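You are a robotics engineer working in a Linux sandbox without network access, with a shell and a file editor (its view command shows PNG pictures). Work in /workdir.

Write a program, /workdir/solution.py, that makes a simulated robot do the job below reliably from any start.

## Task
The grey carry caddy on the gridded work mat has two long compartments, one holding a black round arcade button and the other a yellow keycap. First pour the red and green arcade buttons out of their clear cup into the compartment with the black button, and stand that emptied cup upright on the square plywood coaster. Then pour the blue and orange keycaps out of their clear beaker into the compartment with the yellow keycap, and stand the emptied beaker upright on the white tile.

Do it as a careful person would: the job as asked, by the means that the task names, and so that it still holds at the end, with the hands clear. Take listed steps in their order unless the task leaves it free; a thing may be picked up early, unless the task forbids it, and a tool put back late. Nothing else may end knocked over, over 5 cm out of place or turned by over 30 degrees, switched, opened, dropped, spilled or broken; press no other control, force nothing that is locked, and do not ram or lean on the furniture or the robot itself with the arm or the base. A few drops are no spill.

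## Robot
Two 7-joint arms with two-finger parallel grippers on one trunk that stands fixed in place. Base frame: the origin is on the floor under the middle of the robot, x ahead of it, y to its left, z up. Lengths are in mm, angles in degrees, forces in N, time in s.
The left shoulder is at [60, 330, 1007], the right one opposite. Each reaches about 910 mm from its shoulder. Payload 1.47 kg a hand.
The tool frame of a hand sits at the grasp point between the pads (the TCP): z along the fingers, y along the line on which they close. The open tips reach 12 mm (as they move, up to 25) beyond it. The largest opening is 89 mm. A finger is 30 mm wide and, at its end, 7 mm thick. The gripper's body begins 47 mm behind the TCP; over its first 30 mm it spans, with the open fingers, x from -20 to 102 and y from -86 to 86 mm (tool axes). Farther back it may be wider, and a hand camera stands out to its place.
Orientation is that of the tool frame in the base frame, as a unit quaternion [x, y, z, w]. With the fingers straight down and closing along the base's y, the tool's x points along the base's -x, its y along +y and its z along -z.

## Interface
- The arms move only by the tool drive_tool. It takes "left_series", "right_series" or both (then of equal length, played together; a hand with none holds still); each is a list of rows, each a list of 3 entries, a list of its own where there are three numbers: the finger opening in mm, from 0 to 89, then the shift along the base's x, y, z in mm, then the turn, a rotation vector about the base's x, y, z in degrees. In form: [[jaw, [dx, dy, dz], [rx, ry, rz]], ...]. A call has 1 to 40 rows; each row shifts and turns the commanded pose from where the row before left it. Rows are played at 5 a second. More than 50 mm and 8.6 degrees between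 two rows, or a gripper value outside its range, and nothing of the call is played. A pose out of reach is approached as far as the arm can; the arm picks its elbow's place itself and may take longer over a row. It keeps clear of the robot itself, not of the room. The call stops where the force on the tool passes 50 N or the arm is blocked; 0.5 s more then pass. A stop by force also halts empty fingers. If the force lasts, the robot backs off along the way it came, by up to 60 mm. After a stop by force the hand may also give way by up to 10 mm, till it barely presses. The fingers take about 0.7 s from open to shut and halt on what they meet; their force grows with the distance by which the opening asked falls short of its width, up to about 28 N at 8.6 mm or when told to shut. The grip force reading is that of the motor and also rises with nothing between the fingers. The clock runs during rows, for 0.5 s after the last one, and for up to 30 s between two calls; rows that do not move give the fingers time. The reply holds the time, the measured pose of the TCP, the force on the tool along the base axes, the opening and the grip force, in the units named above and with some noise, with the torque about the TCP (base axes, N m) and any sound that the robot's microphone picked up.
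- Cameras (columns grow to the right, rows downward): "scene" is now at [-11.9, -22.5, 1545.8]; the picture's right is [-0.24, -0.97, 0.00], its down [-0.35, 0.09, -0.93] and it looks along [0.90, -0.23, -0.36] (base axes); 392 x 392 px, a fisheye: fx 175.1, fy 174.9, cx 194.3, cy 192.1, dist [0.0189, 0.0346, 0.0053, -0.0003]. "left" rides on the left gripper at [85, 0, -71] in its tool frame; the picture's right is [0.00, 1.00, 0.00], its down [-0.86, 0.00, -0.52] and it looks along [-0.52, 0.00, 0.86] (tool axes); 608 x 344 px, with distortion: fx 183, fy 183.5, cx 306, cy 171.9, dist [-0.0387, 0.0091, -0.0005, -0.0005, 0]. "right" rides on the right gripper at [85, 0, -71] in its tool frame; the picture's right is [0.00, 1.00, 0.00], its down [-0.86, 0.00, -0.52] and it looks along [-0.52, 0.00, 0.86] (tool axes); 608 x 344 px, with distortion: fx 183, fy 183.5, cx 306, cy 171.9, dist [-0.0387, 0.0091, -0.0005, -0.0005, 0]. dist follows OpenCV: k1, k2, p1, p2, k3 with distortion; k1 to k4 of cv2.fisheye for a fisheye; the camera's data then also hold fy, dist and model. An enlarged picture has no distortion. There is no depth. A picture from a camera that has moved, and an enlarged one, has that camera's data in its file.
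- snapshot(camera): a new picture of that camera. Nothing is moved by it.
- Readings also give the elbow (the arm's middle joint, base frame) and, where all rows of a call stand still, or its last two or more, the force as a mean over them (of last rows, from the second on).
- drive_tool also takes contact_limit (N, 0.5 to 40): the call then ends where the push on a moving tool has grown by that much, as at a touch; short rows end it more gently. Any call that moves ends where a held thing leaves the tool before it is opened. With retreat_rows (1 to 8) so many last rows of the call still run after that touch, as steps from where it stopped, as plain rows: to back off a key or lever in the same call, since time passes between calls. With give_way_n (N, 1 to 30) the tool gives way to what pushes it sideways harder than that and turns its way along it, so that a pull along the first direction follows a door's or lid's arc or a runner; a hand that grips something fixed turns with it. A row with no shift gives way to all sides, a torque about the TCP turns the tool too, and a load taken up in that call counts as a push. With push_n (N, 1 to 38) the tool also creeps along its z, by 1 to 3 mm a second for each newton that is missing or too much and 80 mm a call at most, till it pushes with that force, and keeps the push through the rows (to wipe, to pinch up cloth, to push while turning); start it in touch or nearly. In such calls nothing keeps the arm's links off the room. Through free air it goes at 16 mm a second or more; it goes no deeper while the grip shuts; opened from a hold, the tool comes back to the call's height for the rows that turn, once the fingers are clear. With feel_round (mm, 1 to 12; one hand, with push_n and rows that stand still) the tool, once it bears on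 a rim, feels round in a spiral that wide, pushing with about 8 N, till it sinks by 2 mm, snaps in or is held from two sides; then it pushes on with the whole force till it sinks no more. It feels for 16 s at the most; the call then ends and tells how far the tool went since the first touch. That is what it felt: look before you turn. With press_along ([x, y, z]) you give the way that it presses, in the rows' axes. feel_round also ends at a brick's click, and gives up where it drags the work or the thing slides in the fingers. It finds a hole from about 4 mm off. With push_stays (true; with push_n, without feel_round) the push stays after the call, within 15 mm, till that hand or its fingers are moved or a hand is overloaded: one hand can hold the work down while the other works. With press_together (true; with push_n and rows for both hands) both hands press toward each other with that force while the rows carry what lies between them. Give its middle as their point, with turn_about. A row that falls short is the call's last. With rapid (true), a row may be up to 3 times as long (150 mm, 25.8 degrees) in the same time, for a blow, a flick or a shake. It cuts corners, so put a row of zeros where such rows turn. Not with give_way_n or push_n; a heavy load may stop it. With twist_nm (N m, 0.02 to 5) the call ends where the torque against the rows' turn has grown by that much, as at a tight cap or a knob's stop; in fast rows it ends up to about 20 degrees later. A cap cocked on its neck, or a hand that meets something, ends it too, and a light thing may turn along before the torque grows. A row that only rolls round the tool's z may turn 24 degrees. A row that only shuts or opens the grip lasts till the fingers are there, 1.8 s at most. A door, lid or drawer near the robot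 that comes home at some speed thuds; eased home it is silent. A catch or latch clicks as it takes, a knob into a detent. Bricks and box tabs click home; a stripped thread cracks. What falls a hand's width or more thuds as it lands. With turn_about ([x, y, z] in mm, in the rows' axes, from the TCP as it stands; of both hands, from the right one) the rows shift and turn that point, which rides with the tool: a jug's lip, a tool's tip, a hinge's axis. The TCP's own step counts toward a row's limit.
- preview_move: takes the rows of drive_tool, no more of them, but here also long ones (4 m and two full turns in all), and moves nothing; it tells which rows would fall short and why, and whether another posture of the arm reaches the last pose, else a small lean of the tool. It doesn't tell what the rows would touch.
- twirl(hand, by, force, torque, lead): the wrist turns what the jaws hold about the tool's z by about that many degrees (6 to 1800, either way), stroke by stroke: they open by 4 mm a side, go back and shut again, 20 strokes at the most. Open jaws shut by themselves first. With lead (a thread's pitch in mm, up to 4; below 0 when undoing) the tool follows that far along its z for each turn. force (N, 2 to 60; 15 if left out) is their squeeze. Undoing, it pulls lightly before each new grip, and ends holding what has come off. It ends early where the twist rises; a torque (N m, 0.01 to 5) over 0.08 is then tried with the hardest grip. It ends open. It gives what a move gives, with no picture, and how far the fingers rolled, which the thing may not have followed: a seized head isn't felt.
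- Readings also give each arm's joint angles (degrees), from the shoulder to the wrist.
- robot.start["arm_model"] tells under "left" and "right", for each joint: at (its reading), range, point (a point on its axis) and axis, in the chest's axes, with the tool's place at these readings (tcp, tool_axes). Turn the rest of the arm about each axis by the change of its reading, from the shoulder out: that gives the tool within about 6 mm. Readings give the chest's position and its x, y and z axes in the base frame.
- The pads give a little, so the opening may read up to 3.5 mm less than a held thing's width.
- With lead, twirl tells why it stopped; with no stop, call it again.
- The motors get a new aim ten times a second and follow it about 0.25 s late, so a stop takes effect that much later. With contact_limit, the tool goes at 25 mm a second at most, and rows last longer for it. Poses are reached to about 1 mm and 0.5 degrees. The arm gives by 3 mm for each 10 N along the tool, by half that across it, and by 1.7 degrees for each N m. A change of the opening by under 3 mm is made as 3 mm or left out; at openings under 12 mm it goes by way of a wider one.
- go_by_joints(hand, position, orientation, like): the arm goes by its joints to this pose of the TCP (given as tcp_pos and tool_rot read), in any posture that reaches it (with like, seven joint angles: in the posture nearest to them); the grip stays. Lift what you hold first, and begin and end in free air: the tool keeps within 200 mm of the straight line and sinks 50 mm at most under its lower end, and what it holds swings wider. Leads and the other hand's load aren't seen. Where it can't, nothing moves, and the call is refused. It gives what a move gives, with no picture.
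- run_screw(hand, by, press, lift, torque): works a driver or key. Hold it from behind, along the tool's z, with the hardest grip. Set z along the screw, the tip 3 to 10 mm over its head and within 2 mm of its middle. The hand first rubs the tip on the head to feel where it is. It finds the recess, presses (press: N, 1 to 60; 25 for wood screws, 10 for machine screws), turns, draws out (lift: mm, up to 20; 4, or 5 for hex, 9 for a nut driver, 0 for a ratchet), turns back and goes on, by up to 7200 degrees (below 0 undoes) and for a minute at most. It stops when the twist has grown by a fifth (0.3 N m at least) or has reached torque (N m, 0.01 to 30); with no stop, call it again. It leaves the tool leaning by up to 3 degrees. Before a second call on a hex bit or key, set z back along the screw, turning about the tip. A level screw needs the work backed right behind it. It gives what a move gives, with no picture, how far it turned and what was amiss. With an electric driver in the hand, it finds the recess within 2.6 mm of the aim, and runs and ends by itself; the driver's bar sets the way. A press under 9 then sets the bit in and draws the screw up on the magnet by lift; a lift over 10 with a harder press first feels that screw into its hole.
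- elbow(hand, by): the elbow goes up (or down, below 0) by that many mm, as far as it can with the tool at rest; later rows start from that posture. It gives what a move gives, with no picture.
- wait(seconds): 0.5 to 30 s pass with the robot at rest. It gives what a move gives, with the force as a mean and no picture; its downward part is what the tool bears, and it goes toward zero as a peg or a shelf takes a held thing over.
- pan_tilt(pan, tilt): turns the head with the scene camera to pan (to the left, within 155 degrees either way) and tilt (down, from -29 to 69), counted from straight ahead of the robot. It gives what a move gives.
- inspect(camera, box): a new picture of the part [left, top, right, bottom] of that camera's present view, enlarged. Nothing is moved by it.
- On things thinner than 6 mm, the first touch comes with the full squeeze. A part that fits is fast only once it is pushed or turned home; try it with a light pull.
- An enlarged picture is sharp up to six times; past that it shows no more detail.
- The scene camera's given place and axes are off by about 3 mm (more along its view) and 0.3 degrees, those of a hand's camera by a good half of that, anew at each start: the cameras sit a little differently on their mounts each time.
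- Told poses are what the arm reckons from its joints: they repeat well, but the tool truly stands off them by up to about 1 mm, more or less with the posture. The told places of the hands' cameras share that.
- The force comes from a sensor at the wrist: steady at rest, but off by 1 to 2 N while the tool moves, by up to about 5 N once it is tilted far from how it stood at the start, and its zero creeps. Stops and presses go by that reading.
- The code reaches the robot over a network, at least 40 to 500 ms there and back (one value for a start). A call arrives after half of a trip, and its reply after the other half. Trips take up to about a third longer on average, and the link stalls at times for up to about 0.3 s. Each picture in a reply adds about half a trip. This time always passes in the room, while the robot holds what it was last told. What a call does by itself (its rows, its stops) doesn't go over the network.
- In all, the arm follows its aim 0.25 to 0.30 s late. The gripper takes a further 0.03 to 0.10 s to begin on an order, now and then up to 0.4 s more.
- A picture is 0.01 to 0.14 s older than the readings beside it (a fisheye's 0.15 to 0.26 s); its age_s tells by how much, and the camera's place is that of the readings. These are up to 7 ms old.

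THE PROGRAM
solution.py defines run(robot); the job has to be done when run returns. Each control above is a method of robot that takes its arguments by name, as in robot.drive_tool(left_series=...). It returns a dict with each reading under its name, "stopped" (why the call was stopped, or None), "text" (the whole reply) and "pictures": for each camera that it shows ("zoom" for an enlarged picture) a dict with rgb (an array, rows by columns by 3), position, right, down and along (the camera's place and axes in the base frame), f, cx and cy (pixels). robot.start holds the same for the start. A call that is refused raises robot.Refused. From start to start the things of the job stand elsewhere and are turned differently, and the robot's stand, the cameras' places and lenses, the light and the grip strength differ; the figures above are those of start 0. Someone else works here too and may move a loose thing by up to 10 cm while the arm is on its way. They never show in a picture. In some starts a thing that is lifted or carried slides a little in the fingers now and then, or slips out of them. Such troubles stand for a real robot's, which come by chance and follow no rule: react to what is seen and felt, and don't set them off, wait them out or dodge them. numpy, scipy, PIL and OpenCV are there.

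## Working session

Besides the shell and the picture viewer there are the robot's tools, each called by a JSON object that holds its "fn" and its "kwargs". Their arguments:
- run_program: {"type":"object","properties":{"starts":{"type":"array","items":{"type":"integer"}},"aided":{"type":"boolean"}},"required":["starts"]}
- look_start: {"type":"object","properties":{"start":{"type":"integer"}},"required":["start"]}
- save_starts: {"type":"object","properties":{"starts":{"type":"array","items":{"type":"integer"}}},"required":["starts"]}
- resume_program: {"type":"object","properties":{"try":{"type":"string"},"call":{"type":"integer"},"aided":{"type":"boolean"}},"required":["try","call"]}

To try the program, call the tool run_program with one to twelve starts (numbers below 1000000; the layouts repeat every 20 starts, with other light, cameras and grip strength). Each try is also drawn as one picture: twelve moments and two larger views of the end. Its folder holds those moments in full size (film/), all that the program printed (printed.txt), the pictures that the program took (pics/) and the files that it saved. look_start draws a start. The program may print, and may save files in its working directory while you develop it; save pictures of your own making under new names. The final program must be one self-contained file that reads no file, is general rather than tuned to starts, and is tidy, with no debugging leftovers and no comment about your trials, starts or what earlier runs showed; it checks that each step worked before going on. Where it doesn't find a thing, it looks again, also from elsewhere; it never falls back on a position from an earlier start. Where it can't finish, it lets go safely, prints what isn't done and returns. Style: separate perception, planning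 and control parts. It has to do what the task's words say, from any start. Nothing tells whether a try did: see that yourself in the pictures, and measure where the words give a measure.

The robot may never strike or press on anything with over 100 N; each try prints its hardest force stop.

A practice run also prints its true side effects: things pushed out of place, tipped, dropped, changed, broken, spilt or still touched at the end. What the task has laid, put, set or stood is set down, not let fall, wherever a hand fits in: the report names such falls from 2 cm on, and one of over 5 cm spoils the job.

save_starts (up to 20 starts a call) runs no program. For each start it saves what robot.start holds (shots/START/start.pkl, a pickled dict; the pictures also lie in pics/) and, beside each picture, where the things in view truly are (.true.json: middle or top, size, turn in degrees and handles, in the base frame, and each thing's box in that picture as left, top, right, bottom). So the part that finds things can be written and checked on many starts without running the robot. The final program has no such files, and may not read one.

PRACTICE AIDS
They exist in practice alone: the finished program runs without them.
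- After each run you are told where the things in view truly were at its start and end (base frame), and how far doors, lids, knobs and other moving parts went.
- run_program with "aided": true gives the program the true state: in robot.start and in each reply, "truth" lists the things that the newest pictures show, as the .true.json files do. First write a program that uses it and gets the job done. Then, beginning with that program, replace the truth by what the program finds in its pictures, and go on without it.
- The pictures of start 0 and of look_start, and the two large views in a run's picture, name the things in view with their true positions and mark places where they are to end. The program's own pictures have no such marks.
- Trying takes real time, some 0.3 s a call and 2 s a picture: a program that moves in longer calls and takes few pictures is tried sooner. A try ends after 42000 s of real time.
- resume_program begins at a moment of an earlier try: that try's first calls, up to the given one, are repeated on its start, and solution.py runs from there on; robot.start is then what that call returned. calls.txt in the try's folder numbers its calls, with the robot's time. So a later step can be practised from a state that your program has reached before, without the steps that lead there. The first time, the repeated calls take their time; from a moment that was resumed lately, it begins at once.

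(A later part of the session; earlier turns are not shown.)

```bash
cd /workdir; ls; ls src runs; cat src/a_head.py; cat devlib.py
```

```text
__pycache__
devlib.py
mont.py
pics
runs
shots
solution.py
src
start0
view
runs:
002_start1
003_start12
004_start12
005_start0
005_start1
005_start2
005_start3
005_start4
005_start5
006_start6

src:
a_head.py
c_plan.py
"""Pour two clear vessels into their compartments of a caddy and stand each on its pad.

The file has four parts: the things of the job, perception (pictures to places),
planning (places to paths) and control (driving the robot and checking each step).
Lengths are in mm and angles in degrees, in the base frame unless said otherwise.
"""

import itertools
from collections import namedtuple

import cv2
import numpy as np
from scipy import ndimage, optimize
from scipy.spatial.transform import Rotation

# ======================================================================================
# The things of the job, and common geometry
# ======================================================================================

Vessel = namedtuple("Vessel", "name height rim foot width piece_height contents")
Pad = namedtuple("Pad", "name side thickness colour")
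Task = namedtuple("Task", "vessel marker pad")

CUP = Vessel("cup", 85.0, 36.5, 28.0, 73.5, 20.0, ("red", "green"))
BEAKER = Vessel("beaker", 95.0, 35.0, 33.5, 69.0, 11.0, ("blue", "orange"))
COASTER = Pad("coaster", 90.0, 5.0, "wood")
TILE = Pad("tile", 100.0, 7.0, "white")
TASKS = (Task(CUP, "black", COASTER), Task(BEAKER, "yellow", TILE))

UP = np.array([0.0, 0.0, 1.0])
Pose = namedtuple("Pose", "p R")


def unit(vector):
    return vector / np.linalg.norm(vector, axis=-1, keepdims=True)


def heading(azimuth):
    """The level direction that lies `azimuth` to the left of straight ahead."""
    return np.array([np.cos(np.radians(azimuth)), np.sin(np.radians(azimuth)), 0.0])


def turn_matrix(rotation_vector):
    return Rotation.from_rotvec(rotation_vector, degrees=True).as_matrix()


def turn_between(first, second):
    """The rotation vector that takes one orientation to another."""
    return Rotation.from_matrix(second @ first.T).as_rotvec(degrees=True)


def shifted(pose, shift):
    return Pose(pose.p + shift, pose.R)


def at_height(pose, z):
    return Pose(np.array([pose.p[0], pose.p[1], z]), pose.R)


def level_gap(first, second):
    return float(np.linalg.norm(np.asarray(first)[:2] - np.asarray(second)[:2]))


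class Caddy:
    """The caddy's place and shape. Its own x runs along the divider, its z up from its base."""

    HALF_LENGTH, HALF_WIDTH, CORNER, BEAD = 176.0, 126.0, 36.0, 4.0
    FLOOR, RIM, TOP = 4.0, 118.0, 210.0
    HANDLE_HALF_LENGTH, DIVIDER_HALF_WIDTH = 100.0, 6.0

    def __init__(self, centre, yaw):
        self.centre = np.asarray(centre, float)
        self.yaw = (yaw + 90.0) % 180.0 - 90.0
        self.axes = turn_matrix(self.yaw * UP)

    def to_base(self, points):
        return self.centre + np.asarray(points, float) @ self.axes.T

    def to_own(self, points):
        return (points - self.centre) @ self.axes

    @classmethod
    def beyond_rim(cls, own):
        """Level distance from the rim's middle line, below zero on its inner side."""
        over = np.abs(own[..., :2]) - (cls.HALF_LENGTH - cls.CORNER, cls.HALF_WIDTH - cls.CORNER)
        outside = np.linalg.norm(np.maximum(over, 0.0), axis=-1)
        return outside + np.minimum(over.max(axis=-1), 0.0) - cls.CORNER

    def distance(self, points):
        """Distance of points from the caddy's walls and divider."""
        own = self.to_own(points)
        x, y, z = np.abs(own[..., 0]), np.abs(own[..., 1]), own[..., 2]
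        wall = np.hypot(np.maximum(np.abs(self.beyond_rim(own)) - self.BEAD, 0.0), np.maximum(z - self.RIM, 0.0))
        slope = (self.TOP - self.RIM) / (self.HALF_LENGTH - self.HANDLE_HALF_LENGTH)
        off_slope = (z - self.RIM + slope * (x - self.HALF_LENGTH)) / np.hypot(1.0, slope)
        off_plate = np.maximum(np.maximum(off_slope, z - self.TOP), x - self.HALF_LENGTH)
        divider = np.hypot(np.maximum(y - self.DIVIDER_HALF_WIDTH, 0.0), np.maximum(off_plate, 0.0))
        return np.minimum(wall, divider)


def vessel_rings(vessel, count=16, levels=(0.0, 0.33, 0.66, 1.0)):
    """Points on the vessel's wall, about the middle of its foot with z along its axis."""
    angle = np.linspace(0.0, 2 * np.pi, count, endpoint=False)
    rings = []
    for level in levels:
        radius = vessel.foot + level * (vessel.rim - vessel.foot)
        rings.append(np.column_stack([radius * np.cos(angle), radius * np.sin(angle),
                                      np.full(count, level * vessel.height)]))
    return np.vstack(rings)


import numpy as np, pickle
from scipy.spatial.transform import Rotation as Rot
from PIL import Image

def tool_R(yaw, down, roll=0):
    """fingers point along azimuth yaw, `down` degrees below level; camera side up."""
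    y, d = np.radians(yaw), np.radians(down)
    z = np.array([np.cos(y)*np.cos(d), np.sin(y)*np.cos(d), -np.sin(d)])
    x = np.array([np.cos(y)*np.sin(d), np.sin(y)*np.sin(d), np.cos(d)])
    R = np.column_stack([x, np.cross(z, x), z])
    return R @ Rot.from_euler('z', roll, degrees=True).as_matrix()

class Dev:
    def __init__(s, robot):
        s.r = robot; s.last = robot.start; s.n = 0
    def pose(s, h):
        return np.array(s.last[h+'_tcp_pos']), Rot.from_quat(s.last[h+'_tool_rot']).as_matrix()
    def rows(s, h, p, R, jaw, step=40, astep=7.5):
        p0, R0 = s.pose(h)
        rv = Rot.from_matrix(R @ R0.T).as_rotvec(degrees=True)
        n = int(max(1, np.ceil(np.linalg.norm(p-p0)/step), np.ceil(np.linalg.norm(rv)/astep)))
        return [[jaw, ((p-p0)/n).tolist(), (rv/n).tolist()]]*n
    def go(s, h, p, R, jaw=89, step=40, astep=7.5, **kw):
        rows = s.rows(h, np.array(p, float), R, jaw, step, astep)
        for i in range(0, len(rows), 40):
            s.last = s.r.drive_tool(**{h+'_series': rows[i:i+40]}, **kw)
        p1, R1 = s.pose(h)
        print('go', h, np.round(p), 'err', np.round(p1-p, 1), round(np.degrees(Rot.from_matrix(R1@R.T).magnitude()), 1), s.last['stopped'], s.last[h+'_joint angles'], 't', s.last['time_s'])
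        return s.last
    def save(s, name, rep):
        pickle.dump(rep, open(name+'.pkl', 'wb'))

class Kin:
    def __init__(s, start, h):
        m = start['arm_model'][h]
        C = np.array(start['chest axes']).T; c = np.array(start['chest position'])
        s.at = np.radians(m['at']); s.rng = np.radians(m['range'])
        s.pt = np.array(m['point']) @ C.T + c
        s.ax = np.array(m['axis']) @ C.T; s.ax /= np.linalg.norm(s.ax, axis=1)[:, None]
        s.tcp = C @ m['tcp'] + c
        s.R = Rot.from_matrix(C @ np.array(m['tool_axes']).T).as_matrix()
    def fk(s, q):
        R = np.eye(3); t = np.zeros(3); P = []; A = []
        Rs = Rot.from_rotvec(s.ax*(q-s.at)[:, None]).as_matrix()
        for i in range(7):
            P.append(R@s.pt[i]+t); A.append(R@s.ax[i])
            t = t + R@(s.pt[i]-Rs[i]@s.pt[i]); R = R@Rs[i]
        return R@s.tcp+t, R@s.R, np.array(P), np.array(A)
    def ik(s, p, R, q, iters=100, pull=0.0):
        q = np.array(q, float); mid = s.rng.mean(1); half = (s.rng[:,1]-s.rng[:,0])/2
        for k in range(iters):
            p1, R1, P, A = s.fk(q)
            e = np.r_[(p-p1)/300, Rot.from_matrix(R@R1.T).as_rotvec()]
            if np.linalg.norm(e) < 1e-4 and (pull == 0 or k > 20): return q, True
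            J = np.vstack([np.cross(A, p1-P).T/300, A.T])
            Ji = J.T@np.linalg.inv(J@J.T+1e-3*np.eye(6))
            dq = Ji@e
            if pull and k < iters-10: dq += (np.eye(7)-np.linalg.pinv(J)@J)@(-pull*((q-mid)/half)**5)
            dq *= min(1, 0.3/np.abs(dq).max())
            q = np.clip(q+dq, s.rng[:,0], s.rng[:,1])
        return q, np.linalg.norm(e) < 2e-3

import cv2, json
def load(path):
    d = json.load(open(path+'.json')); d['rgb'] = np.array(Image.open(path+'.png').convert('RGB')); return d
def ray(c, uv):
    uv = np.atleast_2d(np.array(uv, float))
    K = np.array([[c['f'],0,c['cx']],[0,c.get('fy',c['f']),c['cy']],[0,0,1]])
    if c.get('model') == 'fisheye': n = cv2.fisheye.undistortPoints(uv[None], K, np.array(c['dist']))[0]
    elif 'dist' in c: n = cv2.undistortPoints(uv[None], K, np.array(c['dist'])).reshape(-1,2)
    else: n = (uv-[c['cx'],c['cy']])/c['f']
    return n[:,:1]*c['right']+n[:,1:]*c['down']+c['along']
def hit(c, uv, axis, val):
    d = ray(c, uv); p = np.array(c['position'])
    return p + d*((val-p[axis])/d[:,axis:axis+1])

from scipy.spatial.transform import Slerp
def path_rows(p0, R0, poses, jaw, step=30, astep=6):
    rows = []
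    for p, R in poses:
        rv = Rot.from_matrix(R @ R0.T).as_rotvec(degrees=True)
        n = int(max(1, np.ceil(np.linalg.norm(p-p0)/step), np.ceil(np.linalg.norm(rv)/astep)))
        rows += [[jaw, ((p-p0)/n).tolist(), (rv/n).tolist()]]*n
        p0, R0 = p, R
    return rows
def follow(d, h, poses, jaw, step=30, astep=6, tag='', **kw):
    rows = path_rows(*d.pose(h), poses, jaw, step, astep)
    for i in range(0, len(rows), 40):
        d.last = d.r.drive_tool(**{h+'_series': rows[i:i+40]}, **kw)
        if d.last['stopped']: break
    p, R = poses[-1]; p1, R1 = d.pose(h); r = d.last
    extra = [l for l in r['text'].split('\n') if not l.startswith(('left_','right_','chest','head','time_s','stopped')) and 'joints allow' not in l]
    print(tag, h, np.round(p), 'err', np.round(p1-p, 1), round(np.degrees(Rot.from_matrix(R1@R.T).magnitude()), 1), r['stopped'], r[h+'_joint angles'], 'open', r[h+'_opening'], r[h+'_finger_force'], 'F', r[h+'_wrist_force'], 't', r['time_s'], extra)
    return r
def held_R(T, chi, sg, alpha=45):
    T, chi, al = np.radians([T, chi, alpha])
    a = np.array([-np.sin(T), 0, np.cos(T)]); up = np.array([np.cos(T), 0, np.sin(T)]); s = np.array([0, -sg, 0])
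    n = np.cos(chi)*up+np.sin(chi)*s
    b = np.sin(al)*a+np.cos(al)*n; x = -np.cos(al)*a+np.sin(al)*n
    return np.column_stack([x, np.cross(-b, x), -b]), a, up
```

```bash
cd /workdir; cat src/c_plan.py; cat /tmp/tp.py; cat solution.py; cat mont.py
```

```text
# ======================================================================================
# Planning
# ======================================================================================

OPEN = 89.0
GRIP_SLANT = 45.0       # how far the fingers point below level when they hold an upright vessel
GRIP_DEPTH = 25.0       # how far below its rim they hold it
GRIP_REACH = 6.0        # how far beyond the TCP its axis passes
STAND_OFF = 105.0       # length of the straight way in to a grasp
CAMERA_PLACE = np.array([85.0, 0.0, -71.0])
SIGHT_ANGLE = 17.0      # from the fingers' direction to the middle of the camera's free view
HAND_OFFSETS = (30, 40, 20, 50, 60, 10, 75, 0, -15, 90, -30)
TILTS = (0, 30, 60, 80, 95, 110, 125, 140, 150)
USUAL_TILT = 125


class Arm:
    """Kinematics of one arm, for many postures at once. Joint angles are in radians."""

    def __init__(self, start, side):
        model = start["arm_model"][side]
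        chest, origin = np.array(start["chest axes"]).T, np.array(start["chest position"])
        self.inward = 1.0 if side == "right" else -1.0
        self.rest = np.radians(model["at"])
        self.low, self.high = np.radians(model["range"]).T
        self.points = np.array(model["point"]) @ chest.T + origin
        self.axes = unit(np.array(model["axis"]) @ chest.T)
        self.tcp = chest @ model["tcp"] + origin
        self.tool = Rotation.from_matrix(chest @ np.array(model["tool_axes"]).T).as_matrix()

    def azimuth(self, point, offset=0.0):
        """The direction from the shoulder to a point, turned by `offset` toward the robot's middle."""
        way = np.asarray(point)[:2] - self.points[0, :2]
        return np.degrees(np.arctan2(way[1], way[0])) + self.inward * offset

    def forward(self, joints):
        turn, shift = np.tile(np.eye(3), (len(joints), 1, 1)), np.zeros((len(joints), 3))
        points, axes = [], []
        for point, axis, angle in zip(self.points, self.axes, (joints - self.rest).T):
            points.append(turn @ point + shift)
            axes.append(turn @ axis)
            turn = turn @ Rotation.from_rotvec(angle[:, None] * axis).as_matrix()
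            shift = points[-1] - turn @ point
        return turn @ self.tcp + shift, turn @ self.tool, np.stack(points, 1), np.stack(axes, 1)

    def toward(self, joints, places, turns, rounds=2):
        """Least joint motion toward the poses, as the robot's own controller makes it."""
        for _ in range(rounds):
            tcp, tool, points, axes = self.forward(joints)
            twist = Rotation.from_matrix(turns @ tool.transpose(0, 2, 1)).as_rotvec()
            error = np.hstack([(places - tcp) / 300.0, twist])
            columns = np.concatenate([np.cross(axes, tcp[:, None] - points) / 300.0, axes], axis=2)
            normal = columns.transpose(0, 2, 1) @ columns + 1e-4 * np.eye(6)
            step = (columns @ np.linalg.solve(normal, error[..., None]))[..., 0]
            joints = joints + step * (0.4 / np.maximum(np.abs(step).max(axis=1, keepdims=True), 0.4))
        return joints, np.linalg.norm(error[:, :3], axis=1) * 300.0, points

    def easy_posture(self, pose):
        """Joint angles in degrees for a pose, with the elbow up and the wrist free to roll for pouring."""
        seed = np.radians([[-10.0, 0.0, 5.0, 100.0, 20.0, 70.0, 130.0]])
        return np.degrees(self.toward(seed, pose.p[None], pose.R[None], rounds=30)[0][0])


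def hand_balls(opening):
    """Balls (x, y, z, radius) that cover the hand, in the tool frame."""
    half = opening / 2
    balls = [(89, 0, -82, 22), (55, 0, -105, 18)] + [(0, 0, z, 45) for z in (-180, -220, -260)]
    for side in (-1, 1):
        balls += [(x, side * (half + 5), z, 8) for x in (-8, 8) for z in (12, -5, -22)]
        balls += [(0, side * (half + 12), -40, 20), (0, side * (half + 24), -68, 20)]
        balls += [(0, side * 18, z, 38) for z in (-80, -110, -140)]
    return np.array(balls, float)


def usual_hold(vessel):
    """The pose of a gripped vessel's foot in the tool frame."""
    upright = slanted_hand(0.0).T
    return Pose(GRIP_REACH * UP - (vessel.height - GRIP_DEPTH) * upright[:, 2], upright)


def load_balls(vessel, hold):
    """Balls that cover the hand and the vessel in it."""
    wall = hold.p + vessel_rings(vessel) @ hold.R.T
    return np.vstack([hand_balls(vessel.width), np.column_stack([wall, np.ones(len(wall))])])


def slanted_hand(azimuth, slant=GRIP_SLANT):
    """Fingers along the azimuth and slanting down, closing level, with the camera on the low side."""
    ahead, slant = heading(azimuth), np.radians(slant)
    z = np.cos(slant) * ahead - np.sin(slant) * UP
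    x = -np.sin(slant) * ahead - np.cos(slant) * UP
    return np.column_stack([x, np.cross(z, x), z])


def viewing_pose(eye, target, azimuth):
    """The hand's pose that puts its camera at `eye` with `target` clear of the fingers."""
    sight = unit(target - eye)
    ahead = unit(heading(azimuth) - (heading(azimuth) @ sight) * sight)
    cos, sin = np.cos(np.radians(SIGHT_ANGLE)), np.sin(np.radians(SIGHT_ANGLE))
    x, z = -cos * ahead - sin * sight, cos * sight - sin * ahead
    turn = np.column_stack([x, np.cross(z, x), z])
    return Pose(eye - turn @ CAMERA_PLACE, turn)


def lookout_pose(arm):
    """Where a hand waits: high, out to its own side, and with a view of the bench."""
    place = arm.points[0] + (440.0, -50.0 * arm.inward, 195.0)
    return Pose(place, slanted_hand(25.0 * arm.inward, 80.0))


def pose_holding(hold, foot, azimuth):
    """The hand's pose in which the held vessel stands upright with its foot at `foot`."""
    turn = slanted_hand(azimuth)
    axis = turn @ hold.R[:, 2]
    turn = turn_matrix(np.degrees(np.cross(axis, UP))) @ turn
    return Pose(foot - turn @ hold.p, turn)


def backed_off(pose, distance):
    return shifted(pose, -distance * pose.R[:, 2])


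class Scene:
    """What is known of the bench: the obstacles, and the places of the things of the job."""

    def __init__(self):
        self.table = None
        self.caddy = None
        self.vessels = {}
        self.pads = {}
        self.compartments = {}

    def clearance(self, balls, ignore=None):
        """The least gap between balls (last but one axis) and the caddy or the standing vessels."""
        centres = balls[..., :3]
        gap = self.caddy.distance(centres)
        for vessel, foot in self.vessels.items():
            if vessel != ignore:
                beside = np.linalg.norm(centres[..., :2] - foot[:2], axis=-1) - vessel.rim
                above = centres[..., 2] - foot[2] - vessel.height
                gap = np.minimum(gap, np.hypot(np.maximum(beside, 0.0), np.maximum(above, 0.0)))
        return (gap - balls[..., 3]).min(axis=-1)


def placed_balls(balls, places, turns):
    centres = places[..., None, :] + np.einsum("...ij,kj->...ki", turns, balls[:, :3])
    return np.concatenate([centres, np.broadcast_to(balls[:, 3:], centres.shape[:-1] + (1,))], axis=-1)


def fine_steps(paths, step=20.0, turn_step=6.0):
    """Paths with equally many poses, cut into small steps: arrays of places and of turns."""
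    places = np.array([[pose.p for pose in path] for path in paths])
    turns = np.array([[pose.R for pose in path] for path in paths])
    fine_places, fine_turns = [], []
    for k in range(places.shape[1] - 1):
        shift = places[:, k + 1] - places[:, k]
        twist = Rotation.from_matrix(turns[:, k + 1] @ turns[:, k].transpose(0, 2, 1)).as_rotvec(degrees=True)
        size = max(np.linalg.norm(shift, axis=1).max() / step, np.linalg.norm(twist, axis=1).max() / turn_step)
        for share in np.linspace(0.0, 1.0, int(size) + 2)[1:]:
            fine_places.append(places[:, k] + share * shift)
            fine_turns.append(turn_matrix(share * twist) @ turns[:, k])
    return np.stack(fine_places, 1), np.stack(fine_turns, 1)


class Planner:
    """Rehearses paths for one hand from its present pose, and ranks them."""

    def __init__(self, arm, scene, pose, joints, balls):
        self.arm, self.scene, self.pose, self.balls = arm, scene, pose, balls
        self.joints = np.radians(joints)

    def rank(self, paths, costs=0.0, ignore=None, least_gap=6.0):
        """The paths that keep clear of things, the easiest for the arm first."""
        places, turns = fine_steps([[self.pose] + path for path in paths])
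        gaps = self.scene.clearance(placed_balls(self.balls, places, turns), ignore)
        gap_now = self.scene.clearance(placed_balls(self.balls, *self.pose), ignore)
        joints, track, miss = np.tile(self.joints, (len(paths), 1)), [], 0.0
        for k in range(places.shape[1]):
            joints, error, points = self.arm.toward(joints, places[:, k], turns[:, k])
            forearm = points[:, 4, None] + np.linspace(0.0, 0.6, 4)[:, None] * (points[:, 3] - points[:, 4])[:, None]
            forearm = np.concatenate([forearm, np.full(forearm.shape[:2] + (1,), 55.0)], axis=-1)
            gaps[:, k] = np.minimum(gaps[:, k], self.scene.clearance(forearm))
            track.append(joints)
            miss = np.maximum(miss, error)
        track = np.stack(track, 1)
        room = np.degrees(np.minimum(track - self.arm.low, self.arm.high - track)).min(axis=1)
        moves = np.degrees(np.abs(np.diff(track, axis=1)))
        gap = gaps.min(axis=1)
        costs = (costs + 0.004 * moves.sum(axis=(1, 2)) + 0.05 * moves.max(axis=(1, 2), initial=0.0)
                 + 0.25 * np.maximum(18.0 - room, 0.0).sum(axis=1) + np.maximum(miss - 6.0, 0.0)
                 + 0.02 * np.maximum(24.0 - gap, 0.0) ** 2)
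        return [paths[k] for k in np.argsort(costs) if gap[k] >= min(least_gap, gap_now - 1.0)]

    def routes(self, goals, costs=0.0, tails=None, ignore=None):
        """Ranked paths to any of the goals, straight or over the top, each followed by its tail."""
        paths, extra = [], []
        for k, goal in enumerate(goals):
            twist = turn_between(self.pose.R, goal.R)
            for rise in (None, 150.0, 230.0, 310.0):
                if rise is None:
                    way = [Pose(self.pose.p + share * (goal.p - self.pose.p), turn_matrix(share * twist) @ self.pose.R)
                           for share in (0.2, 0.8)]
                else:
                    z = max(self.scene.table + rise, self.pose.p[2], goal.p[2])
                    way = [at_height(self.pose, z), at_height(goal, z)]
                paths.append(way + [goal] + (tails[k] if tails else []))
                extra.append(np.broadcast_to(costs, len(goals))[k] + (0.0 if rise is None else 0.3 + rise / 400.0))
        return self.rank(paths, np.array(extra), ignore)

    def to_view(self, target, distance, elevation, offsets=HAND_OFFSETS[:5]):
        """Paths to a pose that looks down at a point from the robot's side."""
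        goals = []
        for offset in offsets:
            azimuth, steep = self.arm.azimuth(target, offset), np.radians(elevation)
            eye = target + distance * (np.sin(steep) * UP - np.cos(steep) * heading(azimuth))
            goals.append(viewing_pose(eye, target, azimuth))
        return self.routes(goals, 0.1 * np.arange(len(goals)))

    def to_caddy_view(self, along=-200.0):
        """Paths to a pose in the divider's plane, from which both compartments lie open."""
        caddy = self.scene.caddy
        target = caddy.to_base((-15.0, 0.0, 40.0))
        goals = [viewing_pose(caddy.to_base((along, 0.0, height)), target, self.arm.azimuth(target, offset))
                 for height in (430.0, 390.0) for offset in (15, 25, 35)]
        return self.routes(goals, 0.1 * np.arange(len(goals)))

    def to_grasp(self, vessel):
        """Paths that end with the stand-off pose and the grasp."""
        foot, hold = self.scene.vessels[vessel], usual_hold(vessel)
        grasps = [pose_holding(hold, foot, self.arm.azimuth(foot, offset)) for offset in HAND_OFFSETS]
        return self.routes([backed_off(grasp, STAND_OFF) for grasp in grasps], 0.15 * np.arange(len(grasps)),
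                           [[grasp] for grasp in grasps], ignore=vessel)

    def to_set_down(self, hold, spot):
        """Paths that end with a pose from which the spot is seen, one just over it and one on it."""
        hovers, tails, costs = [], [], []
        for k, offset in enumerate(HAND_OFFSETS):
            azimuth = self.arm.azimuth(spot, offset)
            stand = pose_holding(hold, spot, azimuth)
            released = min(self.scene.clearance(placed_balls(hand_balls(OPEN), *backed_off(stand, way)))
                           for way in (0.0, 35.0, 70.0))
            hovers.append(shifted(stand, 80.0 * UP - 50.0 * heading(azimuth)))
            tails.append([shifted(stand, 22.0 * UP), stand])
            costs.append(0.15 * k + 0.02 * max(24.0 - released, 0.0) ** 2)
        return self.routes(hovers, np.array(costs), tails)

    def pour_poses(self, vessel, hold, side, along, swing, grip_side, last_spin):
        """Poses that tip the vessel over a compartment, its mouth toward the robot, as low as is safe.

        `along` is the lip's place along the compartment, `swing` turns the mouth toward the
        outer wall, and the hand rolls round the vessel's axis so that it stays above it.
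        """
        caddy = self.scene.caddy
        mouth = -heading(caddy.yaw - side * swing)
        beside = np.cross(mouth, UP) * grip_side
        lip = caddy.to_base((along, side * (70.0 + 0.25 * swing), Caddy.RIM))
        spins = np.interp(TILTS, (0, 60, 95, USUAL_TILT), (135, 90, 40 + last_spin / 2, last_spin))
        lifts = np.arange(-5.0, 220.0, 5.0)
        poses, heights = [], []
        for tilt, spin in zip(np.radians(TILTS), np.radians(spins)):
            axis = np.sin(tilt) * mouth + np.cos(tilt) * UP
            top = np.sin(tilt) * UP - np.cos(tilt) * mouth
            to_hand = np.cos(spin) * top + np.sin(spin) * beside
            turn = np.column_stack([-to_hand, np.cross(axis, -to_hand), axis]) @ hold.R.T
            place = lip + vessel.rim * top - vessel.height * axis - turn @ hold.p
            gaps = self.scene.clearance(placed_balls(self.balls, place + lifts[:, None] * UP, turn))
            foot_low = (vessel.height * axis[2] - (vessel.rim - vessel.foot) * top[2]) - lifts
            too_near = np.flatnonzero((gaps < 16.0) | (foot_low > -25.0 * axis[2]))
            lift = lifts[min(too_near[-1] + 1, len(lifts) - 1)] if len(too_near) else lifts[0]
            poses.append(Pose(place + lift * UP, turn))
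            heights.append(lift)
        return poses, heights

    def to_pour(self, vessel, hold, side):
        """Paths that rise, go over the compartment on the given side and end with one pose for each tilt."""
        paths, costs = [], []
        for choice in itertools.product((-70.0, -35.0, 0.0), (0.0, 10.0, 20.0, 30.0),
                                        {side, -self.arm.inward}, (20.0, 35.0, 50.0)):
            poses, heights = self.pour_poses(vessel, hold, side, *choice)
            z = max(poses[0].p[2], self.pose.p[2])
            paths.append([at_height(self.pose, z), at_height(poses[0], z)] + poses)
            costs.append(0.05 * np.mean(heights[3:7]) + 0.03 * choice[1] + 0.004 * abs(choice[0] + 35.0))
        usual = 3 + TILTS.index(USUAL_TILT)
        whole = {id(path[usual - 1]): path for path in paths}
        return [whole[id(path[-1])] for path in self.rank([path[:usual] for path in paths], np.array(costs))]


import sys,pickle,json,time
exec(open('/workdir/src/a_head.py').read()+open('/workdir/src/c_plan.py').read())
np.set_printoptions(precision=0, suppress=True, linewidth=200)
def sim(arm,q,pose,path):
    P,R=fine_steps([[pose]+path]); q=np.radians(q)[None]; tr=[]
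    for k in range(P.shape[1]):
        q,e,_=arm.toward(q,P[:,k],R[:,k]); tr.append(q[0])
    tr=np.array(tr); room=np.degrees(np.minimum(tr-arm.low,arm.high-tr)).min()
    return np.degrees(q[0]),room,P[0],R[0]
for s in range(0,20):
    st=pickle.load(open(f'/workdir/shots/{s}/start.pkl','rb'))
    T={}
    for c in('left','right','scene'):
        for t in json.load(open(f'/workdir/shots/{s}/pics/000_{c}.true.json'))['things']: T.setdefault(t['name'],[]).append(t)
    sc=Scene(); sc.table=813.; ys=sorted({t['top'][1] for t in T['caddy']})
    sc.caddy=Caddy([T['caddy'][0]['top'][0],np.mean(ys),813],0)
    sc.vessels={CUP:np.r_[T['empty measuring cup'][0]['centre'][:2],813],BEAKER:np.r_[T['lab beaker'][0]['centre'][:2],813]}
    pads={CUP:np.r_[T['plywood coaster'][0]['centre'][:2],818],BEAKER:np.r_[T['transfer tile'][0]['centre'][:2],820]}
    for h,v,side in (('right',CUP,-1),('left',BEAKER,1)):
        t0=time.time(); arm=Arm(st,h); pose=lookout_pose(arm); q=arm.easy_posture(pose); out=[]
        def do(name,f,balls,cut=None,ign=None):
            global pose,q
            path=f(Planner(arm,sc,pose,q,balls))[0]
            if cut: path=path[:cut]
            q,room,P,R=sim(arm,q,pose,path); pose=path[-1]
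            g=sc.clearance(placed_balls(balls,P,R),ign).min()
            out.append(f'{name}: az{(np.degrees(np.arctan2(pose.R[1,2],pose.R[0,2]))-arm.azimuth(pose.p))*arm.inward:.0f} room{room:.0f} gap{g:.0f}')
            return path
        do('cv',lambda p:p.to_caddy_view(),hand_balls(89))
        do('v',lambda p:p.to_view(sc.vessels[v]+40*UP,300,60),hand_balls(89))
        do('g',lambda p:p.to_grasp(v),hand_balls(89),ign=v)
        del sc.vessels[v]; hold=usual_hold(v); B=load_balls(v,hold)
        path=do('p',lambda p:p.to_pour(v,hold,side),B,9)
        lips=[(pp.p+(hold.p+vessel_rings(v,32,(1,))@hold.R.T)@pp.R.T)[:,2].min()-931 for pp in path[2:]]
        ax=pose.R@hold.R[:,2]
        out.append(f'lip{np.array(lips)} x{sc.caddy.to_own(pose.p)[0]:.0f} sw{np.degrees(np.arctan2(ax[1]*side,-ax[0])):.0f} q{q[4:6]}')
        back=path[2:8][::-1]; q,_,_,_=sim(arm,q,pose,back); pose=back[-1]
        do('s',lambda p:p.to_set_down(hold,pads[v]),B)
        sc.vessels[v]=pads[v]
        print(s,h[0],*out,f'{time.time()-t0:.1f}s')
import sys; sys.path.insert(0,'/workdir')
from devlib import *
def run(robot):
    d = Dev(robot); st = robot.start
    for h,sg in (('right',1),('left',-1)):
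        K=Kin(st,h); R=tool_R(sg*25,80,180); p=np.array([500,-sg*380,1200.])
        q,ok=K.ik(p,R,np.radians([-10,0,5,100,30,60,120]),pull=0.1)
        d.last=robot.go_by_joints(hand=h,position=p.tolist(),orientation=Rot.from_matrix(R).as_quat().tolist(),like=np.degrees(q).tolist())
        print(np.degrees(q).round(), d.last[h+'_joint angles'], d.last['time_s'])
    d.last=robot.pan_tilt(pan=0,tilt=45)
    for c in ('right','left','scene'): robot.snapshot(camera=c)
    robot.inspect(camera='scene',box=[96,96,296,296])
    robot.inspect(camera='right',box=[150,20,460,200])
    robot.inspect(camera='left',box=[150,20,460,200])
    bk=np.array([t for t in st['truth'] if t['name']=='lab beaker'][0]['centre'])
    R=tool_R(-35,80,180)
    d.go('left',bk+[-110,80,190],R)
    robot.snapshot(camera='left'); robot.inspect(camera='left',box=[236,70,376,170])
    d.go('left',[500,150,1150],tool_R(-90,20,180))
    d.go('right',[520,-200,1180],tool_R(0,0,0) if 0 else tool_R(90,90,180))
    robot.snapshot(camera='left')
    d.go('right',[520,-200,1180],tool_R(180,90,180))
    robot.snapshot(camera='left')
    print([t for t in d.last['truth'] if 'caddy' in t['name'] or 'keycap' in t['name']])
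import sys
from PIL import Image, ImageDraw
out, cols = sys.argv[1], int(sys.argv[2]); fs = sys.argv[3:]
ims=[Image.open(f).convert('RGB') for f in fs]
w=max(i.width for i in ims); h=max(i.height for i in ims)
W=Image.new('RGB',(w*cols,h*((len(ims)+cols-1)//cols)))
for k,(i,f) in enumerate(zip(ims,fs)):
    ImageDraw.Draw(i).text((3,3),'/'.join(f.split('/')[-3:]).replace('/pics','').replace('.png',''),fill=(255,255,0))
    W.paste(i,(w*(k%cols),h*(k//cols)))
W.save(out)
```

```bash
cd /workdir; ls runs/006_start6/pics runs/005_start1/pics; python3 mont.py view/a.png 2 runs/006_start6/pics/006_right.png runs/006_start6/pics/007_left.png runs/006_start6/pics/008_scene.png runs/006_start6/pics/009_*.png runs/006_start6/pics/010_*.png runs/006_start6/pics/011_*.png; cat runs/006_start6/pics/006_right.json; cat runs/006_start6/pics/009_*.json; cat shots/0/pics/000_right.true.json
```

```text
runs/005_start1/pics:
000_left.json
000_left.png
000_right.json
000_right.png
000_scene.json
000_scene.png
003_right.json
003_right.png
005_right.json
005_right.png
012_right.json
012_right.png
024_right.json
024_right.png
028_right.json
028_right.png
035_right.json
035_right.png
038_left.json
038_left.png
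040_left.json
040_left.png
047_left.json
047_left.png
059_left.json
059_left.png
063_left.json
063_left.png
070_left.json
070_left.png

runs/006_start6/pics:
000_left.json
000_left.png
000_right.json
000_right.png
000_scene.json
000_scene.png
006_right.json
006_right.png
007_left.json
007_left.png
008_scene.json
008_scene.png
009_zoom.json
009_zoom.png
010_zoom.json
010_zoom.png
011_zoom.json
011_zoom.png
013_left.json
013_left.png
014_zoom.json
014_zoom.png
018_left.json
018_left.png
020_left.json
020_left.png
{"position": [411.8, -421.4, 1254.3], "right": [-0.4278, 0.9039, -0.0003], "down": [0.68, 0.3221, 0.6587], "along": [0.5955, 0.2816, -0.7525], "f": 183.0, "cx": 306.0, "cy": 171.9, "fy": 183.5, "dist": [-0.0387, 0.0091, -0.0005, -0.0005, 0], "model": "radial", "age_s": 0.027}{"position": [-20.7, -0.2, 1509.1], "right": [-0.0017, -1.0, 0.0], "down": [-0.7063, 0.0012, -0.7079], "along": [0.7079, -0.0012, -0.7063], "f": 273.7, "cx": 191.7, "cy": 186.4, "age_s": 0.205}{"time_s": 0.0, "things": [{"name": "empty measuring cup", "centre": [766.0, -330.0, 856.0], "size": [76.0, 74.0, 85.0], "yaw": -90.0, "tilt": 0, "foot_top_z": [813.0, 898.0], "box": [245, 209, 266, 236]}, {"name": "caddy", "top": [811.0, -109.0, 817.0], "size": [316.0, 99.0], "yaw": 0.0}, {"name": "arcade button", "centre": [766.0, -317.0, 827.0], "size": [22.0, 22.0, 20.0], "yaw": -90.0, "tilt": 0, "foot_top_z": [817.0, 837.0]}, {"name": "arcade button", "centre": [766.0, -343.0, 827.0], "size": [22.0, 22.0, 20.0], "yaw": -90.0, "tilt": 0, "foot_top_z": [817.0, 837.0]}, {"name": "plywood coaster", "centre": [645.0, -347.0, 815.0], "size": [90.0, 90.0, 5.0], "yaw": -156.0, "tilt": 0, "foot_top_z": [813.0, 818.0], "box": [235, 179, 266, 204]}, {"name": "lab beaker", "centre": [779.0, 210.0, 860.0], "size":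 [75.0, 71.0, 95.0], "yaw": 0.0, "tilt": 0, "foot_top_z": [813.0, 908.0]}, {"name": "caddy", "top": [811.0, 8.0, 817.0], "size": [316.0, 99.0], "yaw": 0.0}, {"name": "transfer tile", "centre": [727.0, 345.0, 816.0], "size": [100.0, 100.0, 7.0], "yaw": 161.0, "tilt": 0, "foot_top_z": [813.0, 820.0], "box": [401, 195, 434, 218]}]}
```

View /workdir/view/a.png

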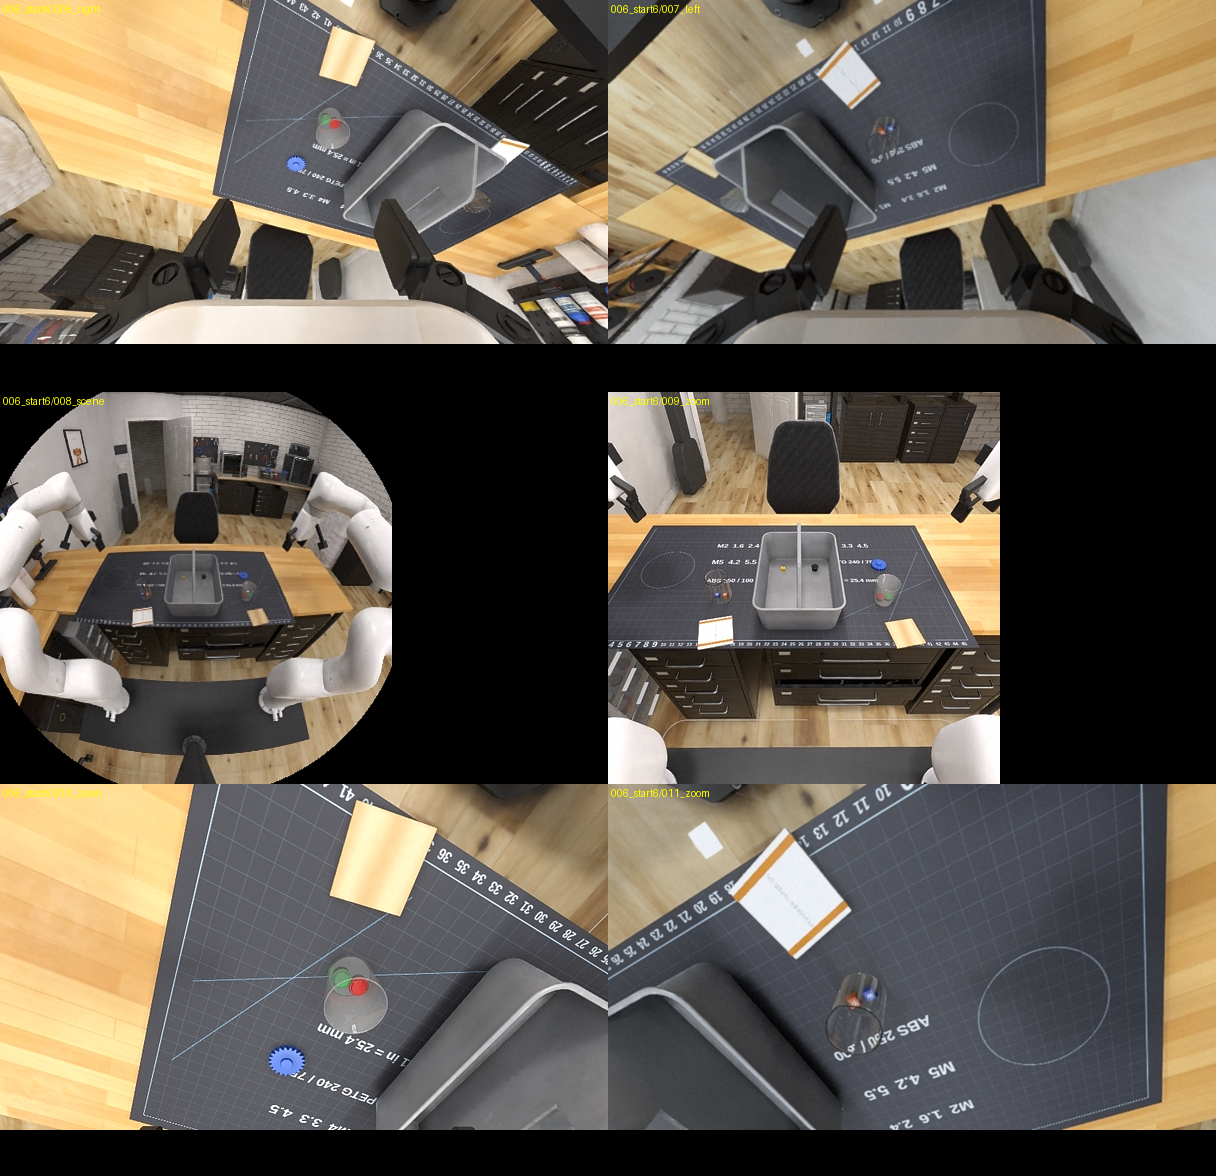

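```bash
cd /workdir; p=runs/004_start12/pics; python3 mont.py view/a.png 3 $p/006_right.png $p/007_zoom.png $p/010_right.png $p/018_right.png $p/029_right.png $p/036_right.png $p/046_right.png $p/059_left.png $p/060_zoom.png $p/063_left.png $p/071_left.png $p/099_left.png
```

```text
(no output)
```

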